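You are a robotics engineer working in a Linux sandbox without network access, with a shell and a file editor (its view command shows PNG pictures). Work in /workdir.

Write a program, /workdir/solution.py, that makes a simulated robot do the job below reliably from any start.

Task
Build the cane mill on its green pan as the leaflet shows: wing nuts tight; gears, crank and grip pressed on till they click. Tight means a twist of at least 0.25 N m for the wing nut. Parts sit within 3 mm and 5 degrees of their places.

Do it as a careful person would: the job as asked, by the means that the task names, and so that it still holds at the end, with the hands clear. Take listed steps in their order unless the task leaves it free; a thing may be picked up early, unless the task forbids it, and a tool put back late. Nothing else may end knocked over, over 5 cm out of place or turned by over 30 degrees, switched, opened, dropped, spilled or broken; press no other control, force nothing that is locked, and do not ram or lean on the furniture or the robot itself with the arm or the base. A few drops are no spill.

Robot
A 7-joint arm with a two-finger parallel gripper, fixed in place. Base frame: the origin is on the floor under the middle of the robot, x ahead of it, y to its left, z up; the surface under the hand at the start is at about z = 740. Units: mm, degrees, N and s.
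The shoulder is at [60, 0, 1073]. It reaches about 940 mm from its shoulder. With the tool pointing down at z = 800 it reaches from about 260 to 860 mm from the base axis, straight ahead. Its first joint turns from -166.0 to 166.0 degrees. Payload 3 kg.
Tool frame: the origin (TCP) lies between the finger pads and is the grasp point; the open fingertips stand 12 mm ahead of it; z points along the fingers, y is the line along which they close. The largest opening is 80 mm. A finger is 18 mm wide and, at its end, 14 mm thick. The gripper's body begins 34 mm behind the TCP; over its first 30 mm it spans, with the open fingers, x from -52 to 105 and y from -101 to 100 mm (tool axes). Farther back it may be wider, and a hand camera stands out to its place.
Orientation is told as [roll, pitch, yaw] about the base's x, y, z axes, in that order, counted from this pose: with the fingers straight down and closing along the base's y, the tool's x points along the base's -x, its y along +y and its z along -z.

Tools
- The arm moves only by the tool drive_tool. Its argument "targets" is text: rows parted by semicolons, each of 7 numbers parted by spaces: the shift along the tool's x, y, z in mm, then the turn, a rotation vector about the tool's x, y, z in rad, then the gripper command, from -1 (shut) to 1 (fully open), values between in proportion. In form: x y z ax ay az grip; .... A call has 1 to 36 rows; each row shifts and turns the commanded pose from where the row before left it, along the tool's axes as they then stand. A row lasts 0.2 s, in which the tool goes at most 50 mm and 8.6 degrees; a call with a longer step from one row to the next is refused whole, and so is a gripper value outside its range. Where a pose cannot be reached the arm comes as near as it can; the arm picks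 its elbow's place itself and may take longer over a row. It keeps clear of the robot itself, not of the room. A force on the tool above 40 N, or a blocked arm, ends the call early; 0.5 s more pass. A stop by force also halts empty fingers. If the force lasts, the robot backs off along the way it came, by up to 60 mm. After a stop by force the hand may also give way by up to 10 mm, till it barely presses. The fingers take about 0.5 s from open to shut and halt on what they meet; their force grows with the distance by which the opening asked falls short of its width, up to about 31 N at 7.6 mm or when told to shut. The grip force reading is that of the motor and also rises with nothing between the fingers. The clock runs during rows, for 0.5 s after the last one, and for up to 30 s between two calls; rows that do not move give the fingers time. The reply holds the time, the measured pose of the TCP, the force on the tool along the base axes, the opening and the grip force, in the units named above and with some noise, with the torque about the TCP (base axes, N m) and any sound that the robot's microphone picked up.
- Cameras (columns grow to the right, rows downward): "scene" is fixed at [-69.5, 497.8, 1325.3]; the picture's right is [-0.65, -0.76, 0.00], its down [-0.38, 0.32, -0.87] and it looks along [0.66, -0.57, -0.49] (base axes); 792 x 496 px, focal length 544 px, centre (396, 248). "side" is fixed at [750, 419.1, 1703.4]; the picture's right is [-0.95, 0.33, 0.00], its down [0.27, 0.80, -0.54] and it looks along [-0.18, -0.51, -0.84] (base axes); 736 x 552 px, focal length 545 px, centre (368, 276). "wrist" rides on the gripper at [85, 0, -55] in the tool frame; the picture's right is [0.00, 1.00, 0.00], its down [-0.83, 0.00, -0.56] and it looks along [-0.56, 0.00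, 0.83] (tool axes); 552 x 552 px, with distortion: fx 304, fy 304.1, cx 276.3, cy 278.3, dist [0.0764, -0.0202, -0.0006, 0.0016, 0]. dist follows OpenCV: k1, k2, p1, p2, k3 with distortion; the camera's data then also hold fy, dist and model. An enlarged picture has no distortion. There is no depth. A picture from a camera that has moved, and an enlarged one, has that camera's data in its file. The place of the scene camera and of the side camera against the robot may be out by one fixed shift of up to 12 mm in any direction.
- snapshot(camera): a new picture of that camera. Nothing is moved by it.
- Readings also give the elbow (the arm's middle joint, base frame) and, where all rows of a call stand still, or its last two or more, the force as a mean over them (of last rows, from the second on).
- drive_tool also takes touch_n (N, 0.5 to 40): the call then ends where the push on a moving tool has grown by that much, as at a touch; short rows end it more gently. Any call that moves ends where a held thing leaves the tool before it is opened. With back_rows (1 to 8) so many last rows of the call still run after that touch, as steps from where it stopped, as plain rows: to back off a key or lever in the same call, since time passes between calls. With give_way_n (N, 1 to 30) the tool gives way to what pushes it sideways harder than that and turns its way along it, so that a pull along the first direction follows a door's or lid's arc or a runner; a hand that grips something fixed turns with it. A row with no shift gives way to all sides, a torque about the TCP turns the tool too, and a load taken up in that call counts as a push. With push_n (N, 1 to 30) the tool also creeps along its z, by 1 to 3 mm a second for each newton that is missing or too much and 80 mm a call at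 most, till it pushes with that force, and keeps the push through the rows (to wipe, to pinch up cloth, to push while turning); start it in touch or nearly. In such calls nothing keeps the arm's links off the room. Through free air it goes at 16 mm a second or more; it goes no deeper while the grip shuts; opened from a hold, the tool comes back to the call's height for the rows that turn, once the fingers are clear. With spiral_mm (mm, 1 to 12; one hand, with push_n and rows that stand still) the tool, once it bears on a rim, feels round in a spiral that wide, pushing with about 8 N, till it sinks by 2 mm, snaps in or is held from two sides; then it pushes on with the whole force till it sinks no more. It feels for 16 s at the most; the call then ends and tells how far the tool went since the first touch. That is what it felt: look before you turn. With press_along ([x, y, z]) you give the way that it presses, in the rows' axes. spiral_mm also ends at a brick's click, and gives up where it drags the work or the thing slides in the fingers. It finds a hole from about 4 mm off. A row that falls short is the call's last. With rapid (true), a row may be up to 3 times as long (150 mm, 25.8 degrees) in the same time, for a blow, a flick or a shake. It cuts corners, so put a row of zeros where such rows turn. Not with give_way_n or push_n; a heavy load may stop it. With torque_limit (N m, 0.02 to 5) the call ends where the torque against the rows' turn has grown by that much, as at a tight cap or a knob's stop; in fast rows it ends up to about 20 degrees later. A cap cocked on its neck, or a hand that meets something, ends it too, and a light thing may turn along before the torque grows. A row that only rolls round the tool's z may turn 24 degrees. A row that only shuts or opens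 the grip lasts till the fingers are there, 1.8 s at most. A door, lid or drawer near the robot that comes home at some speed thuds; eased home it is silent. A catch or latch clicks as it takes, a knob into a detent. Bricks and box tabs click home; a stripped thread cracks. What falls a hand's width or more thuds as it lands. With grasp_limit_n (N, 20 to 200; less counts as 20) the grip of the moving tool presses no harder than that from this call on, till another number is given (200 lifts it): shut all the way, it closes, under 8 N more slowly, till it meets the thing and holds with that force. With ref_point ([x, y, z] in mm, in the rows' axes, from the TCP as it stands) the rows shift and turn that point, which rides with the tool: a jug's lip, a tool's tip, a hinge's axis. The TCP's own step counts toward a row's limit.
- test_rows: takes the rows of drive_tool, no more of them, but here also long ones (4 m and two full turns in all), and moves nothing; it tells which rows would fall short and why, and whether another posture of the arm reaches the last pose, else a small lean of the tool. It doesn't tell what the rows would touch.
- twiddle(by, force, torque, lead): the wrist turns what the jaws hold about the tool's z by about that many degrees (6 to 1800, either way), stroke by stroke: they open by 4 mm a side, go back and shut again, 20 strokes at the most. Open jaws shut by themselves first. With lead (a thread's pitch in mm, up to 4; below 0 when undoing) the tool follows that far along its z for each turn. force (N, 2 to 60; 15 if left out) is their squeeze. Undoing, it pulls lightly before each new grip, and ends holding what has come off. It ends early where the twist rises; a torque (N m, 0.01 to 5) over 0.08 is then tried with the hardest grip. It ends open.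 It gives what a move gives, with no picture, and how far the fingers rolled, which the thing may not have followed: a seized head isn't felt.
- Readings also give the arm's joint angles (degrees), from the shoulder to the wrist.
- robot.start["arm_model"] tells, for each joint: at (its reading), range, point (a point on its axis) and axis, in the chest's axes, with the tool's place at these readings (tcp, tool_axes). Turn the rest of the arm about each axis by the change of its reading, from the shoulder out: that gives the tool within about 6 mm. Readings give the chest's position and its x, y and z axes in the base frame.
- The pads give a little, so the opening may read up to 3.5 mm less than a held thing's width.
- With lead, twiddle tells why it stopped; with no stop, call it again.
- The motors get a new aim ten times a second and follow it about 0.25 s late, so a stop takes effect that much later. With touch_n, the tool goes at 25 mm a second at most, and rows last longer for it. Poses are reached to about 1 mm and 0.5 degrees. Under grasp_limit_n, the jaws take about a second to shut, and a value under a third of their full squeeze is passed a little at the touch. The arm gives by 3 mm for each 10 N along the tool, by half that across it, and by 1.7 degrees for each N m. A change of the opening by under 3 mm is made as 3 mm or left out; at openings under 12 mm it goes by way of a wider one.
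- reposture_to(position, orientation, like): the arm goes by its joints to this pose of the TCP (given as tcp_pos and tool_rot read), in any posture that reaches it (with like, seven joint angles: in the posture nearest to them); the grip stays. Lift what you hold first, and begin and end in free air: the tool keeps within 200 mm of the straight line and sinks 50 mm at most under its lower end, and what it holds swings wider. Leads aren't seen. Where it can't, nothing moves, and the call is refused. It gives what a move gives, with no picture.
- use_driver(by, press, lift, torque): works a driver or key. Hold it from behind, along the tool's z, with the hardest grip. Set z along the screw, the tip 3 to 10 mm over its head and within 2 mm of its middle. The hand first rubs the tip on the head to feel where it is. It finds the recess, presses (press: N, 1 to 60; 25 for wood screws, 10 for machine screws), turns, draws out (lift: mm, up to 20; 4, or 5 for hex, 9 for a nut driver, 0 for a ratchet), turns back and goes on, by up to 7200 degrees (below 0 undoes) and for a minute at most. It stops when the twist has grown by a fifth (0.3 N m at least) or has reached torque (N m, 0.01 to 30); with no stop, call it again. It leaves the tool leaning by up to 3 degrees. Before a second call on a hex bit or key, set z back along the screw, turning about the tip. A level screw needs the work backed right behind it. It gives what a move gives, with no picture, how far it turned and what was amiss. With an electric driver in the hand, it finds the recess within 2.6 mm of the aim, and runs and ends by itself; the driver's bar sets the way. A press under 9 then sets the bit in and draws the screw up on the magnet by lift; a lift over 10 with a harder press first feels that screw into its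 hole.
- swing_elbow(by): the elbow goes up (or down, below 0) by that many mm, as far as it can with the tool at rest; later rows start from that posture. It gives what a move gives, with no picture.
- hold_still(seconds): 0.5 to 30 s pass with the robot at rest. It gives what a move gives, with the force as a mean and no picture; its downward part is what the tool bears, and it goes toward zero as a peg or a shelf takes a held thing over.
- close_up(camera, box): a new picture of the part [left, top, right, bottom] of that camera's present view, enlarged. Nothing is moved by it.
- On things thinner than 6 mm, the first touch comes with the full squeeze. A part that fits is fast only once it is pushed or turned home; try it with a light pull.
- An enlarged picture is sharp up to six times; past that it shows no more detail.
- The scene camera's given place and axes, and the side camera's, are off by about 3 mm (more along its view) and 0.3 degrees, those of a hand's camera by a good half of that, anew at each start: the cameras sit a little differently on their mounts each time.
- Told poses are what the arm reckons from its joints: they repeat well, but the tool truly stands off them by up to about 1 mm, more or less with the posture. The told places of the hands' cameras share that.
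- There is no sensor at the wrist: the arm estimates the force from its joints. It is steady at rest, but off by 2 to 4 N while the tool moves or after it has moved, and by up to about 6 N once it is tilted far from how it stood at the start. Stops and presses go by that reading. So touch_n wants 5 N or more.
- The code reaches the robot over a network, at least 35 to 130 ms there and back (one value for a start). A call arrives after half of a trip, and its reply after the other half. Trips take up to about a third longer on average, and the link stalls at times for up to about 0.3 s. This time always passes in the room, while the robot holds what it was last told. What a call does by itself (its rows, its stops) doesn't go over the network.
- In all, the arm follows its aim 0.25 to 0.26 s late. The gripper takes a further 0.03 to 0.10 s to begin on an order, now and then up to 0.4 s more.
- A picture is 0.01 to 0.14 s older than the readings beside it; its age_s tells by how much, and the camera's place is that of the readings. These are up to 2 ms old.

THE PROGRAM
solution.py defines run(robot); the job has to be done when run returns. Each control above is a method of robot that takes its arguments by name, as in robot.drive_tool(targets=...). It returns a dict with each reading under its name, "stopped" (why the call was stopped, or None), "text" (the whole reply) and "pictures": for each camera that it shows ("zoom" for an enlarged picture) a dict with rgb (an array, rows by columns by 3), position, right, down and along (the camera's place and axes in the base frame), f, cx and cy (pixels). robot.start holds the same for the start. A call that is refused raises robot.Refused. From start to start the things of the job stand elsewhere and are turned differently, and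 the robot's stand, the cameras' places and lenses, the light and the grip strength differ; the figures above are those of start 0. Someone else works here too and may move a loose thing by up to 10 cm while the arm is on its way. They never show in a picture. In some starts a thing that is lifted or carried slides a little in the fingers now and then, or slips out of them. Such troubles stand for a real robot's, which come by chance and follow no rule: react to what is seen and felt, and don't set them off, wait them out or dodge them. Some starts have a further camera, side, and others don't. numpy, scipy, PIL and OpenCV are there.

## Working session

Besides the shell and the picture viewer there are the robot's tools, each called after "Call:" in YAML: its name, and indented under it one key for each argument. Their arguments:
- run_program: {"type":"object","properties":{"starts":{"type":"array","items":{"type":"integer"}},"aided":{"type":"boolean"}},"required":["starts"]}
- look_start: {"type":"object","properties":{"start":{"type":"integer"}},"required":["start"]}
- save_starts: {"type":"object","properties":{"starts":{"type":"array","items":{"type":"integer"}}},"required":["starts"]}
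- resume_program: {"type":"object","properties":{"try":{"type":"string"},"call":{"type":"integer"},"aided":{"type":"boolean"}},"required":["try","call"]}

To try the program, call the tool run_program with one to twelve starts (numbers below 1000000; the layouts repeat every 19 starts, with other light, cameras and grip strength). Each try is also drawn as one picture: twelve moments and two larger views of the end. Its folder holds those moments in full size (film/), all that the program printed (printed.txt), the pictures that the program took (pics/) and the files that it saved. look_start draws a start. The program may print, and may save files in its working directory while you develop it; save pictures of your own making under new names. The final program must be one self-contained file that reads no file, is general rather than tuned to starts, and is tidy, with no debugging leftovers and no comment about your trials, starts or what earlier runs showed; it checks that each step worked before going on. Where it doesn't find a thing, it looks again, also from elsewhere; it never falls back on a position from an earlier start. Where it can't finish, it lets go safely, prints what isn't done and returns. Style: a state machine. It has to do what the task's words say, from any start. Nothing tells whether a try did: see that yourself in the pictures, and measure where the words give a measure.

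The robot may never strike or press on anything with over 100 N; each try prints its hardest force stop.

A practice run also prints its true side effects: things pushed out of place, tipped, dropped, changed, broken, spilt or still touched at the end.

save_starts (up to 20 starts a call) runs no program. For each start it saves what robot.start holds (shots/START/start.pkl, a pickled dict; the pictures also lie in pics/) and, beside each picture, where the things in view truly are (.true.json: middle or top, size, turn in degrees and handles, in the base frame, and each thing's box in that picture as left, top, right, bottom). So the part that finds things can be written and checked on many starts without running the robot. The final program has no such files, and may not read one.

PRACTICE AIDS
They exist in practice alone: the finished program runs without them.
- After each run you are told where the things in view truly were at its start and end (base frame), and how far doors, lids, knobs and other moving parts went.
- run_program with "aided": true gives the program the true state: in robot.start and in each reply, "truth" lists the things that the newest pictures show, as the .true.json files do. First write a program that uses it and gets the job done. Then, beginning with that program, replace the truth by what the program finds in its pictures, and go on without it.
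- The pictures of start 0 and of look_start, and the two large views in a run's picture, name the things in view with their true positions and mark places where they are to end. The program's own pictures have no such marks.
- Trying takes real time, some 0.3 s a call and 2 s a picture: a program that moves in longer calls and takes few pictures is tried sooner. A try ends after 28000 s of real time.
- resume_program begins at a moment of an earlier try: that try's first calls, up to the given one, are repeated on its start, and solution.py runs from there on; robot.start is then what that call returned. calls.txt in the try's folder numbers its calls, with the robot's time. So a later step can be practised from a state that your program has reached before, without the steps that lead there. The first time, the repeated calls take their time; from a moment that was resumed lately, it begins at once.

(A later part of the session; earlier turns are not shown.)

```bash
cd /workdir && wc -l src/*.py exp/*.py && cat build.sh resume.sh lg.sh && cat src/10_geometry.py src/15_hand.py
```

```text
  216 src/10_geometry.py
   64 src/15_hand.py
  175 src/20_parts.py
  159 src/30_vision.py
  132 src/35_finding.py
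  153 src/40_arm.py
   55 src/50_scene.py
   31 src/55_steps.py
  312 src/60_planning.py
  203 src/70_eyes.py
  207 src/80_build.py
   62 exp/devlog.py
   44 exp/e1.py
   22 exp/e2.py
   22 exp/e3.py
    4 exp/full.py
   19 exp/x1.py
 1880 total
#!/bin/bash
# usage: build.sh [extra file]  -> solution.py
cd /workdir; cat src/*.py $@ > solution.py; python3 -m py_compile solution.py
#!/bin/bash
# usage: resume.sh states/file.pkl [extra.py]: builds a solution that goes on from that state
cd /workdir
python3 - "$1" > /tmp/resume_tail.py <<'P'
import sys,base64,zlib
print("\n\n_STATE=%r\ndef run(robot):\n    import zlib,base64\n    b,s=restore(Counted(robot),_pickle.loads(zlib.decompress(base64.b64decode(_STATE))))\n    (globals().get('experiment') or Build.run)(b,s)"%base64.b64encode(zlib.compress(open(sys.argv[1],'rb').read())))
P
./build.sh exp/devlog.py $2 /tmp/resume_tail.py
#!/bin/bash
grep -v "recognise\|STATE [acgir][pahrnel][pralsie][rrscge]" $1/log.txt | sed 's/  */ /g; s/\[ /[/g; s/ \]/]/g; s/\. / /g; s/\.\]/]/g; s/-0 /0 /g' | cut -c1-${2:-170}
"""Builds the small cane mill on its green pan, in the order of the leaflet.

Poses are 4 x 4 matrices; units are mm, degrees, N and s.
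"""
import collections
import functools
import itertools
import math

import cv2
import numpy as np
from scipy.spatial import cKDTree
from scipy.spatial.transform import Rotation

TABLE_Z = 740.0
X, Y, Z = np.eye(3)


# ---------------------------------------------------------------- poses

def pose(rot=None, at=(0, 0, 0)):
    T = np.eye(4)
    if rot is not None:
        T[:3, :3] = rot
    T[:3, 3] = at
    return T


def shift(x, y, z):
    return pose(at=(x, y, z))


def turn(axis, degrees):
    return pose(Rotation.from_rotvec(np.asarray(axis) * math.radians(degrees)).as_matrix())


def screw(v):
    """Pose from a shift (mm) and a rotation vector (rad)."""
    return pose(Rotation.from_rotvec(v[3:]).as_matrix(), v[:3])


def unscrew(T):
    return np.r_[T[:3, 3], Rotation.from_matrix(T[:3, :3]).as_rotvec()]


def inverse(T):
    return pose(T[:3, :3].T, -T[:3, :3].T @ T[:3, 3])


def carry(T, points):
    return np.asarray(points) @ T[:3, :3].T + T[:3, 3]


def unit(v):
    v = np.asarray(v, float)
    return v / np.maximum(np.linalg.norm(v, axis=-1, keepdims=True), 1e-9)


def heading(v):
    return math.degrees(math.atan2(v[1], v[0]))


def wrap(degrees, period=360.0):
    return (degrees + period / 2) % period - period / 2


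def angle(a, b):
    return math.degrees(math.acos(np.clip(unit(a) @ unit(b), -1, 1)))


def raised(T, dz):
    return shift(0, 0, dz) @ T


def about(point, T):
    """The turn T, made about a point instead of the origin."""
    return pose(at=point) @ T @ pose(at=-np.asarray(point))


def swing(a, b):
    """The least turn that takes direction a to direction b."""
    return turn(unit(np.cross(a, b)), angle(a, b))


def gap(A, B):
    """Distance and angle between two poses."""
    v = unscrew(inverse(A) @ B)
    return np.linalg.norm(v[:3]), math.degrees(np.linalg.norm(v[3:]))


# ---------------------------------------------------------------- shapes

TABLE, RED, PALE, GREEN, BRASS, GREY, OTHER = range(7)


def circle(r, z, x=0.0, y=0.0, n=32):
    a = np.arange(n) * 2 * np.pi / n
    return np.column_stack([x + r * np.cos(a), y + r * np.sin(a), np.full(n, float(z))])


class Solid:
    """A convex body stretched over rings of corners that run anticlockwise."""

    def __init__(self, colour, rings, place=np.eye(4), outline=True):
        self.colour, self.outline = colour, outline
        self.rings = v = carry(place, np.array(rings, float))
        w = np.roll(v, -1, 1)
        sides = unit(np.cross(w[:-1] + w[1:] - v[:-1] - v[1:], v[1:] + w[1:] - v[:-1] - w[:-1]))
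        cap = np.broadcast_to(place[:3, 2], (1,) + v.shape[1:])
        faces = np.concatenate([-cap, sides, cap])
        rims = np.stack([v, w, faces[:-1], faces[1:]], 2)
        seams = np.stack([v[:-1], v[1:], np.roll(sides, 1, 1), sides], 2)
        self.edges = np.concatenate([rims.reshape(-1, 4, 3), seams.reshape(-1, 4, 3)])
        self.normals = np.vstack([sides.reshape(-1, 3), -cap[0, :1], cap[0, :1]])
        self.corners = v.reshape(-1, 3)
        self.offsets = (self.corners @ self.normals.T).max(0)

    def distance(self, points):
        return (points @ self.normals.T - self.offsets).max(-1)

    def skin(self, spacing):
        """Points spread over the surface."""
        v, middle = self.rings, self.rings.mean(1, keepdims=True)
        rings = [middle[0] + 0 * v[0], *v, middle[-1] + 0 * v[-1]]
        points = []
        for a, b in zip(rings[:-1], rings[1:]):
            for t in np.linspace(0, 1, int(np.linalg.norm(b - a, axis=1).max() / spacing) + 2):
                ring = a + t * (b - a)
                step = np.roll(ring, -1, 0) - ring
                s = np.linspace(0, 1, int(np.linalg.norm(step, axis=1).max() / spacing) + 2)
                points.append((ring + s[:, None, None] * step).reshape(-1, 3))
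        points = np.vstack(points)
        return points[np.unique(np.round(points / (0.7 * spacing)), axis=0, return_index=True)[1]]


def lathe(colour, profile, x=0.0, y=0.0, n=32, **more):
    return Solid(colour, [circle(r, z, x, y, n) for r, z in profile], **more)


def prism(colour, polygon, z0, z1, **more):
    return Solid(colour, [[(x, y, z) for x, y in polygon] for z in (z0, z1)], **more)


def block(colour, x0, x1, y0, y1, z0, z1, **more):
    return prism(colour, [(x0, y0), (x1, y0), (x1, y1), (x0, y1)], z0, z1, **more)


def rim(r, z, x=0.0, y=0.0, facing=1.0):
    """The edge of a hole or a mark on a level face."""
    v = circle(r, z, x, y)
    normal = np.broadcast_to(facing * Z, v.shape)
    return np.stack([v, np.roll(v, -1, 0), normal, normal], 1)


class Shape:
    """A rigid thing made of convex solids, with the edges that a picture can show of it."""

    def __init__(self, solids, rims=(), spacing=2.0):
        self.solids = solids
        self.normals = np.vstack([s.normals for s in solids]).astype(np.float32)
        self.offsets = np.concatenate([s.offsets for s in solids]).astype(np.float32)
        self.starts = np.cumsum([0] + [len(s.offsets) for s in solids[:-1]])
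        self.corners = np.vstack([s.corners for s in solids])
        low, high = self.corners.min(0), self.corners.max(0)
        self.middle = (low + high) / 2
        self.radius = np.linalg.norm(self.corners - self.middle, axis=1).max()
        found = [self._sample(s.edges, spacing, s) for s in solids if s.outline]
        found += [self._sample(r, spacing, None) for r in rims]
        if found:
            self.points, self.tangents, self.left, self.right, self.sharp = (
                np.concatenate(column) for column in zip(*found))
        self._skins = {}

    def _sample(self, edges, spacing, solid):
        count = (np.linalg.norm(edges[:, 1] - edges[:, 0], axis=1) / spacing + 0.863).astype(int)
        count = np.maximum(count, 1)
        a, b, left, right = np.repeat(edges, count, 0).transpose(1, 0, 2)
        t = np.concatenate([(np.arange(n) + 0.5) / n for n in count])
        points = a + t[:, None] * (b - a)
        keep = np.ones(len(points), bool)
        for other in self.solids:
            if solid is not None and other is not solid and other.colour == solid.colour:
                keep &= other.distance(points) > 0.05
        sharp = (np.sum(left * right, 1) < 0.75) | (solid is None)
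        return points[keep], unit(b - a)[keep], left[keep], right[keep], sharp[keep]

    def skin(self, spacing):
        if spacing not in self._skins:
            self._skins[spacing] = np.vstack([s.skin(spacing) for s in self.solids])
        return self._skins[spacing]

    def distance(self, points):
        """Distance of points from the shape: never too large, below 0 inside."""
        planes = points.astype(np.float32) @ self.normals.T - self.offsets
        return np.maximum.reduceat(planes, self.starts, 1).min(1)

    def hides(self, points, eye):
        """Which of the points lie behind the shape, seen from the eye."""
        rays = eye - points
        t = np.clip(np.sum((self.middle - points) * rays, 1) / np.sum(rays * rays, 1), 0, 1)
        near = np.linalg.norm(points + t[:, None] * rays - self.middle, axis=1) < self.radius
        hidden = np.zeros(len(points), bool)
        if near.any():
            a = points[near].astype(np.float32) @ self.normals.T - self.offsets + 0.25
            b = rays[near].astype(np.float32) @ self.normals.T
            t = -a / np.where(np.abs(b) < 1e-6, 1e-6, b)
            enter = np.maximum.reduceat(np.where(b <= -1e-6, t, 0), self.starts, 1)
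            leave = np.minimum.reduceat(np.where(b > -1e-6, t, 1), self.starts, 1)
            hidden[near] = (np.maximum(enter, 0) < np.minimum(leave, 1)).any(1)
        return hidden

    def contour(self, eye):
        """Indices of the edge points that face the eye as a corner or an outline."""
        rays = unit(eye - self.points)
        left, right = np.sum(self.left * rays, 1), np.sum(self.right * rays, 1)
        return np.flatnonzero(np.where(self.sharp, np.maximum(left, right) > 0.03, left * right < 0))


# ---------------------------------------------------------------- the hand

POINTING_DOWN = np.diag([-1.0, 1.0, -1.0])
OPEN = 80.0
PAD_MIDDLE = 3.0

# Boxes (x0, x1, y0, y1, z0, z1) in the tool frame, mirrored in y; a finger's y counts from its pad.
BODY_BOXES = np.array([(-19, 19, -101, 101, -45, -34), (-22, 22, -103, 103, -90, -45),
                       (-32, 32, -103, 103, -155, -88), (-55, -28, -18, 18, -130, -43),
                       (72, 109, -15, 15, -130, -47), (30, 80, -8, 8, -130, -65),
                       (-46, 46, -46, 46, -290, -105)], np.float32)
FINGER_BOXES = np.array([(-6.5, 6.5, 0, 15, 9, 12), (-9, 9, 0, 15, -6, 9.5), (-10, 10, 7, 21, -15, -6),
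                         (-10.5, 10.5, 11, 27, -34, -15)], np.float32)


def tool_pose(at, yaw=0.0, pitch=0.0, roll=0.0):
    return pose(Rotation.from_euler("xyz", (roll, pitch, yaw), degrees=True).as_matrix() @ POINTING_DOWN, at)


def box_distance(points, boxes):
    """Distance of each point from the nearest box."""
    outside = np.maximum(np.maximum(boxes[:, ::2] - points[:, None], points[:, None] - boxes[:, 1::2]), 0)
    return np.sqrt(np.einsum("ijk,ijk->ij", outside, outside).min(1))


def hand_clearance(tools, widths, play, points, far=30.0):
    """Room (up to far) between the points and, at each tool pose, the hand's body and its fingers.

    The fingers move between the widths and an opening that is wider by play.
    """
    body, fingers = np.full((2, len(tools)), far)
    boxes = FINGER_BOXES + np.float32([0, 0, 0, play / 2, 0, 0])
    points = points.astype(np.float32)
    for first in range(0, len(tools), 64):
        some = tools[first:first + 64].astype(np.float32)
        local = points @ some[:, :3, :3] - some[:, None, :3, 3] @ some[:, :3, :3]
        x, y, z = local[..., 0], np.abs(local[..., 1]), local[..., 2]
        i, j = np.nonzero((x > -55 - far) & (x < 109 + far) & (y < 103 + far) & (z < far - 34))
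        np.minimum.at(body, first + i, box_distance(local[i, j], BODY_BOXES))
        i, j = np.nonzero((np.abs(x) < 11 + far) & (y < 67 + far) & (z > -34 - far) & (z < 12 + far))
        beside = np.column_stack([x[i, j], y[i, j] - widths[first + i] / 2, z[i, j]])
        np.minimum.at(fingers, first + i, box_distance(beside, boxes))
    return body, fingers


def hand_height(tools, openings):
    """Height of the lowest corner of the hand's body, and of its fingers, at each tool pose."""
    up = tools[:, 2, :3]

    def lowest(boxes, up):
        return np.minimum(up[:, None] * boxes[:, ::2], up[:, None] * boxes[:, 1::2]).sum(2).min(1)

    lower = np.column_stack([up[:, 0], -np.abs(up[:, 1]), up[:, 2]])
    return (tools[:, 2, 3] + lowest(BODY_BOXES, up),
            tools[:, 2, 3] + lowest(FINGER_BOXES, lower) + lower[:, 1] * openings / 2)


@functools.lru_cache(None)
def finger_shape(opening):
    """The fingers, a little enlarged, as they hide things from the hand's camera."""
    boxes = FINGER_BOXES + (-1, 1, opening / 2 - 0.5, opening / 2 + 1, -1, 1)
    return Shape([block(OTHER, *box, place=turn(Z, side), outline=False) for box in boxes for side in (0, 180)])
```

```bash
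cd /workdir && cat src/20_parts.py src/40_arm.py
```

```text
# ---------------------------------------------------------------- the things on the table

TEETH = 11
BUSHING_X, STUD_X, RING_Y, PIN_X = 56.0, 125.0, -71.0, 112.0


def base_shape(walls):
    """The mill's base; without its walls only the crisp edges are left."""
    plain = dict(outline=walls)
    solids = [block(GREEN, -155, 155, -46, 46, 29, 40, outline=False),
              block(RED, -169.5, 169.5, -99.5, 54.8, 0, 29, **plain),
              block(GREEN, -155, 155, 42.5, 46, 29, 49, **plain),
              lathe(GREEN, [(27, 30), (27, 42)], y=RING_Y)]
    for side in (-1, 1):
        solids += [block(GREEN, *sorted((side * 151.5, side * 155)), -42.3, 42.3, 29, 49, **plain),
                   block(GREEN, *sorted((side * 12, side * 155)), -46, -42.5, 29, 49, **plain),
                   lathe(GREY, [(5, 40), (5, 174), (4, 176)], side * STUD_X, n=24)]
    bushings = (-BUSHING_X, 0, BUSHING_X)
    solids += [lathe(BRASS, [(15, 40), (15, 54)], x) for x in bushings]
    screws = [rim(4, 30.8, x, -82) for x in (-150, -60, 60, 150)]
    return Shape(solids, [rim(8.1, 54, x) for x in bushings] + [rim(23.3, 42, y=RING_Y)] + screws)


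def leaflet_shape():
    """The leaning card with its prop, the boxes ruled on it and its most colourful drawings."""
    lean = turn(X, 90 - 28)
    drawings = [[(-89, 39), (-16, 11), (7, 31), (-3, 69), (-70, 87)]]
    drawings += [[(x - 35, y + 8), (x + 17, y - 11), (x + 34, y), (x + 22, y + 12), (x - 22, y + 22)]
                 for x in (-162, -81, 0, 81, 162) for y in (112, 201)]
    rules = [((-202, y), (202, y)) for y in (8, 97, 186)] + [((x, 97), (x, 270)) for x in (-121.3, -40.5, 40.5, 121.3)]
    return Shape([block(GREY, -210.5, 210.5, 0, 297, -1.5, 0, place=lean),
                  prism(OTHER, [(8, 0), (160, 0), (136, 242)], -170, 170, place=turn(Z, 90) @ turn(X, 90), outline=False),
                  block(RED, 52, 192, 16.5, 81, 0, 0.3, place=lean)]
                 + [prism(RED, corners, 0, 0.3, place=lean, outline=False) for corners in drawings],
                 [carry(lean, [[(*a, 0.4), (*b, 0.4), Z, Z] for a, b in rules])], 4)


def roller_shape(colour, radius, length):
    return Shape([lathe(colour, [(26, 13), (27, 14), (27, 90), (26, 91)]), lathe(GREY, [(4.3, 0), (6, 2.5), (6, 14)]),
                  lathe(GREY, [(radius, 90), (radius, length - 4), (radius - 2.4, length)])])


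def bridge_shape():
    holes = [(10.5, 0)] + [(r, side * x) for side in (-1, 1) for r, x in ((8.6, BUSHING_X), (7.3, STUD_X))]
    rings = [(14.5, 0), (12.5, -BUSHING_X), (12.5, BUSHING_X)]
    return Shape([block(RED, -149.9, 149.9, -22.9, 22.9, 0.2, 19.8)],
                 [rim(r, 20, x) for r, x in holes + rings] + [rim(r, 0, x, facing=-1) for r, x in holes])


def nut_shape():
    wing = [(9, 2.6), (17.4, 5.8), (24.3, 14.9), (21.8, 22.5), (15.3, 22.3), (9, 13.2)]
    wings = [prism(GREY, wing, -1.9, 1.9, place=turn(Z, side) @ turn(X, 90)) for side in (0, 180)]
    return Shape([lathe(GREY, [(10, 0), (10, 12.2)])] + wings, bore(5.3, 12.2), 1.0)


def gear_shape(colour, radius, height):
    tooth = [(21, -3.3), (27.6, -2.75), (31.5, -1), (31.5, 1), (27.6, 2.75), (21, 3.3)]
    teeth = [prism(colour, tooth, 0, 10, place=turn(Z, k * 360 / TEETH)) for k in range(TEETH)]
    return Shape([lathe(colour, [(22.6, 0), (22.6, 10)], n=44), lathe(colour, [(13, 9), (13, height)])] + teeth,
                 bore(radius, height), 1.5)


def crank_shape():
    return Shape([block(GREEN, 10, 121.5, -9, 9, 1.2, 11.2), lathe(GREEN, [(15, 0), (15, 22)]),
                  lathe(GREY, [(4, 10), (4, 40.5), (3, 42)], PIN_X, n=24)], bore(8.3, 22), 1.5)


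def grip_shape():
    return Shape([lathe(RED, [(13, 0), (13, 31)]), lathe(RED, [(13, 30.9), (14.9, 49.2), (9, 58)])],
                 [rim(6.1, 0, facing=-1)], 1.5)


def bore(radius, height):
    return [rim(radius, height), rim(radius, 0, facing=-1)]


class Kind:
    """A sort of thing: its shape, the ways it can lie, and where the fingers can take it.

    fold is the number of turns about z that leave it looking the same, 0 if it is round;
    a pinch is (x, z, width, directions of closing about z from y, reluctance);
    weight is (newtons, x, z of the centre of mass).
    """

    def __init__(self, name, count, shape, rests, fold, pinches=(), weight=(0.0, 0, 0), reversible=False):
        self.name, self.count, self.shape, self.fold, self.pinches = name, count, shape, fold, pinches
        self.weight, self.centre = weight[0], np.array([weight[1], 0.0, weight[2]])
        self.colour = shape.solids[0].colour
        self.rests = [self.laid(R) for R in rests]
        self.spins = [turn(Z, a) for a in np.arange(fold or 2 * TEETH) * 360 / (fold or 2 * TEETH)]
        self.flips = [np.eye(4)] + [about(shape.middle, turn(X, 180))] * reversible

    def laid(self, R):
        """The thing turned by R, with its middle over the origin and its lowest point at z = 0."""
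        middle = carry(R, self.shape.middle)
        return shift(-middle[0], -middle[1], -carry(R, self.shape.corners)[:, 2].min()) @ R

    def landings(self, rest):
        """The poses from which the thing, once let go, settles into this rest, each with its lean."""
        found = [(rest, 0)]
        for axis in (X, -X, Y, -Y):
            leaning = [self.laid(turn(axis, lean) @ rest) for lean in range(0, 91, 15)]
            rising = np.diff([carry(T, self.centre)[2] for T in leaning]) > 0.15
            found += [(leaning[k], 15 * k) for k in range(1, 6) if rising[:k + 1].all()]
        return found

    def yaws(self, rest):
        """Turns about the vertical that cover all the looks of the thing as it lies."""
        if abs(rest[2, 2]) < 0.99:
            return np.arange(0, 360, 10)
        return np.arange(0, 360 / self.fold, 10) if self.fold else [0]

    def grasps(self):
        """Tool poses in the thing's frame at which only the pads touch it, their widths and reluctance."""
        skin, found = self.shape.skin(2.5), []
        leans = np.array([turn(Y, a) @ pose(POINTING_DOWN) @ shift(0, 0, -PAD_MIDDLE) for a in np.arange(0, 360, 7.5)])
        for x, z, width, directions, reluctance in self.pinches:
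            free = None
            for direction in directions:
                tools = shift(x, 0, z) @ turn(Z, direction) @ leans
                if free is None or directions is not ALL_ROUND:
                    free = np.ones(len(tools), bool)
                    for back, wider in ((0, 2), (10, 8), (20, 8), (35, 8)):
                        body, fingers = hand_clearance(tools @ shift(0, 0, -back), np.full(len(tools), width + wider),
                                                       0, skin, 4)
                        free &= (body > 2.5) & (fingers > 0.4)
                found += [(tool, width, reluctance) for tool in tools[free]]
        return tuple(np.array(column) for column in zip(*found))


UP, SIDE, DOWN = np.eye(4), turn(Y, 90), turn(X, 180)
ALL_ROUND = tuple(np.arange(2 * TEETH) * 180 / TEETH)
ACROSS, ALONG = (0, 180), (90, 270)


def round_pinches(width, heights, reluctance=0.0):
    return [(0, z, width, ALL_ROUND, reluctance + 0.2 * i) for i, z in enumerate(heights)]


def gear_kind(name, count, colour, radius, height):
    return Kind(name, count, gear_shape(colour, radius, height), [UP, DOWN, turn(Y, 133), SIDE], TEETH,
                round_pinches(26, (20, 22.5, 25)) + round_pinches(63, (7, 12), 2), (1.5, 0, 9))


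BASE = Kind("base", 1, base_shape(True), [UP], 1)
BASE_EDGES = base_shape(False)
LEAFLET = Kind("leaflet", 1, leaflet_shape(), [UP], 1)
RACK = Kind("roller rack", 1, Shape([block(PALE, -120, 120, -30, 30, 0, 18.8)]), [UP], 2)
BOARD = Kind("peg board", 1, Shape([block(PALE, -60, 60, -20, 20, 0, 7.8)] + [
    lathe(OTHER, [(4.5, 7), (4.5, 28)], x, n=12, outline=False) for x in (-40, 40)]), [UP], 2)
STRAINER = Kind("strainer", 1, Shape([lathe(GREY, [(21, 0), (21, 32)])], [rim(18, 32)], 1.5), [UP, SIDE, DOWN], 0,
                round_pinches(42, (25, 20, 16, 10)), (0.5, 0, 12))
DRIVE_ROLLER = Kind("drive roller", 1, roller_shape(PALE, 8, 165), [UP, SIDE], 0,
                    round_pinches(16, (140, 152, 124, 108)) + round_pinches(54, (80, 66, 52), 0.8), (2.5, 0, 68))
SIDE_ROLLER = Kind("side roller", 2, roller_shape(RED, 6, 140), [UP, SIDE], 0,
                   round_pinches(12, (126, 132, 116, 106)) + round_pinches(54, (80, 66, 52), 0.8), (2, 0, 60))
SLEEVE = Kind("sleeve", 2, Shape([lathe(GREEN, [(11, 0), (11, 96)])], bore(7.5, 96), 1.5), [UP, SIDE], 0,
              round_pinches(22, (92, 84, 66, 48)) + round_pinches(22, (4, 12, 30)), (0.5, 0, 48), reversible=True)
BRIDGE = Kind("bridge", 1, bridge_shape(), [UP, DOWN, turn(X, 90), turn(X, -90)], 2,
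              [(x, z, 46, ACROSS, abs(x) / 40 + abs(z - 12) / 10) for x in (-80, -34, -20, 0, 20, 34, 80) for z in (12, 15, 8)],
              (1.8, 0, 10))
NUT = Kind("wing nut", 2, nut_shape(), [UP, turn(X, 116), turn(X, -116), DOWN], 2,
           [(0, z, 20, ACROSS, z - 10.5) for z in (10.5, 12.5, 6)] + [(0, 15, 48, ALONG, 3)], (0.3, 0, 8))
BRASS_GEAR = gear_kind("brass gear", 1, BRASS, 8.3, 28)
STEEL_GEAR = gear_kind("steel gear", 2, GREY, 6.3, 25)
CRANK = Kind("crank", 1, crank_shape(), [UP, turn(Y, 3) @ turn(X, 90), turn(Y, 3) @ turn(X, -90)], 1,
             [(0, 12, 30, ACROSS, 0), (0, 15, 30, ACROSS, 0.3), (45, 10.5, 18, ACROSS, 1.5)]
             + [(PIN_X, z, 8, ALONG, 0.6) for z in (27, 33)] + [(0, z, 30, ALONG, 1) for z in (22, 25)], (1.5, 48, 9))
GRIP = Kind("grip", 1, grip_shape(), [UP, turn(Y, 88), DOWN], 0,
            round_pinches(29.5, (49,)) + round_pinches(26, (24, 14), 0.3), (0.3, 0, 31))
KINDS = [BASE, BRIDGE, RACK, DRIVE_ROLLER, SIDE_ROLLER, CRANK, BOARD, SLEEVE,
         BRASS_GEAR, STEEL_GEAR, GRIP, STRAINER, NUT]


# ---------------------------------------------------------------- the arm

class Kinematics:
    """The arm's joints, worked for many poses at once."""

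    def __init__(self, start):
        model = start["arm_model"]
        chest = pose(np.array(start["chest axes"], float).T, start["chest position"])
        self.rest = np.radians(model["at"])
        self.low, self.high = np.radians(model["range"]).T
        self.points = carry(chest, model["point"])
        self.axes = unit(np.array(model["axis"]) @ chest[:3, :3].T)
        self.tool = chest @ pose(np.array(model["tool_axes"]).T, model["tcp"])

    def forward(self, q):
        """The points and axes of the joints, and the tool's pose."""
        R, p = np.tile(np.eye(3), (len(q), 1, 1)), np.zeros((len(q), 3))
        points, axes = [], []
        for point, axis, by in zip(self.points, self.axes, (q - self.rest).T):
            points.append(R @ point + p)
            axes.append(R @ axis)
            K = np.cross(np.eye(3), axis)
            R = R @ (np.eye(3) + np.sin(by)[:, None, None] * K + (1 - np.cos(by))[:, None, None] * (K @ K))
            p = points[-1] - R @ point
        T = np.tile(np.eye(4), (len(q), 1, 1))
        T[:, :3, :3], T[:, :3, 3] = R @ self.tool[:3, :3], R @ self.tool[:3, 3] + p
        return np.stack(points, 1), np.stack(axes, 1), T

    def _converge(self, goals, q, pull, rounds=40):
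        """Joint angles near q for the goals, whether they reach them, and how freely the tool moves there."""
        q, lever = q.copy(), 200.0
        middle, half = (self.low + self.high)[:6] / 2, (self.high - self.low)[:6] / 2
        for i in range(rounds):
            points, axes, T = self.forward(q)
            pointing = T[:, :3, 2]
            error = np.hstack([goals[:, :3, 3] - T[:, :3, 3], lever * (goals[:, :3, 2] - pointing)])
            J = np.concatenate([np.cross(axes, T[:, None, :3, 3] - points),
                                lever * np.cross(axes, pointing[:, None])], 2)[:, :6]
            normal = J @ J.transpose(0, 2, 1)
            drift = -0.4 * ((q[:, :6] - middle) / half) ** 9 - q[:, :6] * (0, 0, 0.3, 0, 0.05, 0)
            drift *= pull * (i < rounds - 10)
            left = error - np.einsum("nij,ni->nj", J, drift)
            damping = (20 + 0.1 * np.sum(error ** 2, 1))[:, None, None] * np.eye(6)
            step = drift + np.linalg.solve(normal + damping, J @ left[..., None])[..., 0]
            q[:, :6] = np.clip(q[:, :6] + np.clip(step, -0.3, 0.3), self.low[:6], self.high[:6])
        roll = np.arctan2(np.sum(goals[:, :3, 0] * T[:, :3, 1], 1), np.sum(goals[:, :3, 0] * T[:, :3, 0], 1))
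        centre = (self.low[6] + self.high[6]) / 2
        q[:, 6] = centre + (q[:, 6] + roll - centre + np.pi) % (2 * np.pi) - np.pi
        return q, np.linalg.norm(error, axis=1) < 1.0, np.sqrt(np.abs(np.linalg.eigvalsh(normal)[:, 1]))

    def _strain(self, q, reached, freedom):
        """How awkward each posture is; infinite where it is of no use."""
        margin = np.degrees(np.minimum(q - self.low, self.high - q)).min(1)
        strain = (np.abs(q[:, 2]) + 0.3 * np.abs(q[:, 4]) + np.maximum(0, 20 - margin) / 10
                  + np.maximum(0, 70 - freedom) / 25)
        return np.where(reached & (margin > 4) & (q[:, 3] > math.radians(31)), strain, np.inf)

    def solve(self, goals):
        """The easiest posture for each tool pose, and its strain."""
        goals = np.asarray(goals).reshape(-1, 4, 4)
        seeds = np.radians([[0, 20, 0, 105, 0, 55, 0], [-20, 20, 30, 105, 70, 60, 0], [20, 20, -30, 105, -70, 60, 0]])
        q = np.tile(seeds, (len(goals), 1))
        q[:, 0] += np.repeat(np.arctan2(goals[:, 1, 3], goals[:, 0, 3] - self.points[0, 0]), len(seeds))
        q, reached, freedom = self._converge(np.repeat(goals, len(seeds), 0), q, 1.0)
        strain = self._strain(q, reached, freedom).reshape(len(goals), -1)
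        best = strain.argmin(1)
        return q[np.arange(len(goals)) * len(seeds) + best], strain.min(1)

    def follow(self, goals, q):
        """The postures that the arm passes into from q on a short straight way, and their strain."""
        after, reached, freedom = self._converge(np.asarray(goals).reshape(-1, 4, 4), q, 0.2, 24)
        return after, self._strain(after, reached & (np.abs(after - q).max(1) < 1.2), freedom)


class Arm:
    """The robot's controls, worked in poses, and what it last read."""

    def __init__(self, robot):
        self.robot = robot
        self.kinematics = Kinematics(robot.start)
        self.correction = np.eye(4)
        self.asked, self.sounds = OPEN, ""
        self._read(robot.start)
        self.lens = robot.start["pictures"]["wrist"]
        self.mount = inverse(self.tool) @ Picture(self.lens).told

    def _read(self, reply, aim=None):
        self.reply, self.stopped = reply, reply.get("stopped")
        self.tool = tool_pose(reply["tcp_pos"], *reply["tool_rot"][::-1])
        self.posture = np.radians(reply["joint angles"])
        self.opening = reply["grip_width"]
        self.sounds += f" {reply.get('heard', '')}"
        self.force, self.torque = np.array(reply["contact_force"]), np.array(reply["ft_torque"])
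        distance, degrees = (np.inf, np.inf) if aim is None or self.stopped else gap(aim, self.tool)
        self.aim = aim if distance < 1.3 and degrees < 0.8 else self.tool
        return distance < 4 and degrees < 2

    def _drive(self, poses, **options):
        """Runs one row for each pose; tells whether the tool got to the last."""
        steps = [unscrew(inverse(a) @ b) for a, b in zip([self.aim] + poses[:-1], poses)]
        rows = "; ".join(" ".join(f"{v:.4f}" for v in (*step, self.asked / 40 - 1)) for step in steps)
        return self._read(self.robot.drive_tool(targets=rows, **options), poses[-1])

    def line(self, goal, speed=150.0, **options):
        """Moves the tool straight to the goal (speed in mm/s); tells whether it got there."""
        distance, degrees = gap(self.aim, goal)
        count = int(max(distance / (0.2 * speed), degrees / 8)) + 1
        start, spin = self.aim, unscrew(inverse(self.aim) @ goal)[3:]
        poses = [pose((start @ screw(np.r_[0, 0, 0, t * spin]))[:3, :3], (1 - t) * start[:3, 3] + t * goal[:3, 3])
                 for t in np.arange(1, count + 1) / count]
        return all(self._drive(poses[i:i + 36], **options) for i in range(0, count, 36))

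    def roll(self, degrees, pace=20.0, sink=0.0, **options):
        """Turns the tool about its own axis (pace in degrees a row); tells whether it got all the way."""
        count = math.ceil(abs(degrees) / pace)
        return self._drive([self.aim @ turn(Z, t * degrees) @ shift(0, 0, t * sink)
                            for t in np.arange(1, count + 1) / count], **options)

    def stay(self, rows=2, **options):
        return self._drive([self.aim] * rows, **options)

    def grip(self, opening):
        self.asked = float(np.clip(opening, 0, OPEN))
        self.stay(1)

    def repose(self, goal, posture, splits=2):
        """Goes to the goal by the joints, by way of the middle posture if need be; tells whether it got there."""
        angles = Rotation.from_matrix(goal[:3, :3] @ POINTING_DOWN).as_euler("xyz", degrees=True)
        try:
            reply = self.robot.reposture_to(position=goal[:3, 3].tolist(), orientation=angles.tolist(),
                                            like=np.degrees(posture).tolist())
        except self.robot.Refused:
            middle = (self.posture + posture) / 2
            halves = (self.kinematics.forward(middle[None])[2][0], middle), (goal, posture)
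            return splits > 0 and all(self.repose(*half, splits - 1) for half in halves)
        return self._read(reply, goal)

    def photo(self, points=None):
        """A picture from the hand's camera: all it sees, or enlarged around the points."""
        size = self.lens["rgb"].shape[0]
        corner, side = np.zeros(2), size
        if points is not None:
            local = carry(inverse(self.tool @ self.mount), points)
            flat = np.clip(local[:, :2] / np.maximum(local[:, 2:], 5), -1, 1)
            spread = np.sum(flat ** 2, 1, keepdims=True)
            flat *= 1 + self.lens["dist"][0] * spread + self.lens["dist"][1] * spread ** 2
            pixels = np.clip(flat * self.lens["f"] + (self.lens["cx"], self.lens["cy"]), 0, size)
            side = int(np.clip(np.ptp(pixels, axis=0).max() * 1.15 + 24, size / 6, size))
            corner = np.clip((pixels.min(0) + pixels.max(0) - side) / 2, 0, size - side)
        reply = self.robot.close_up(camera="wrist", box=[int(v) for v in (*corner, *(corner + side))])
        return Picture(reply["pictures"]["zoom"], self.tool, self.opening, self.correction)
```

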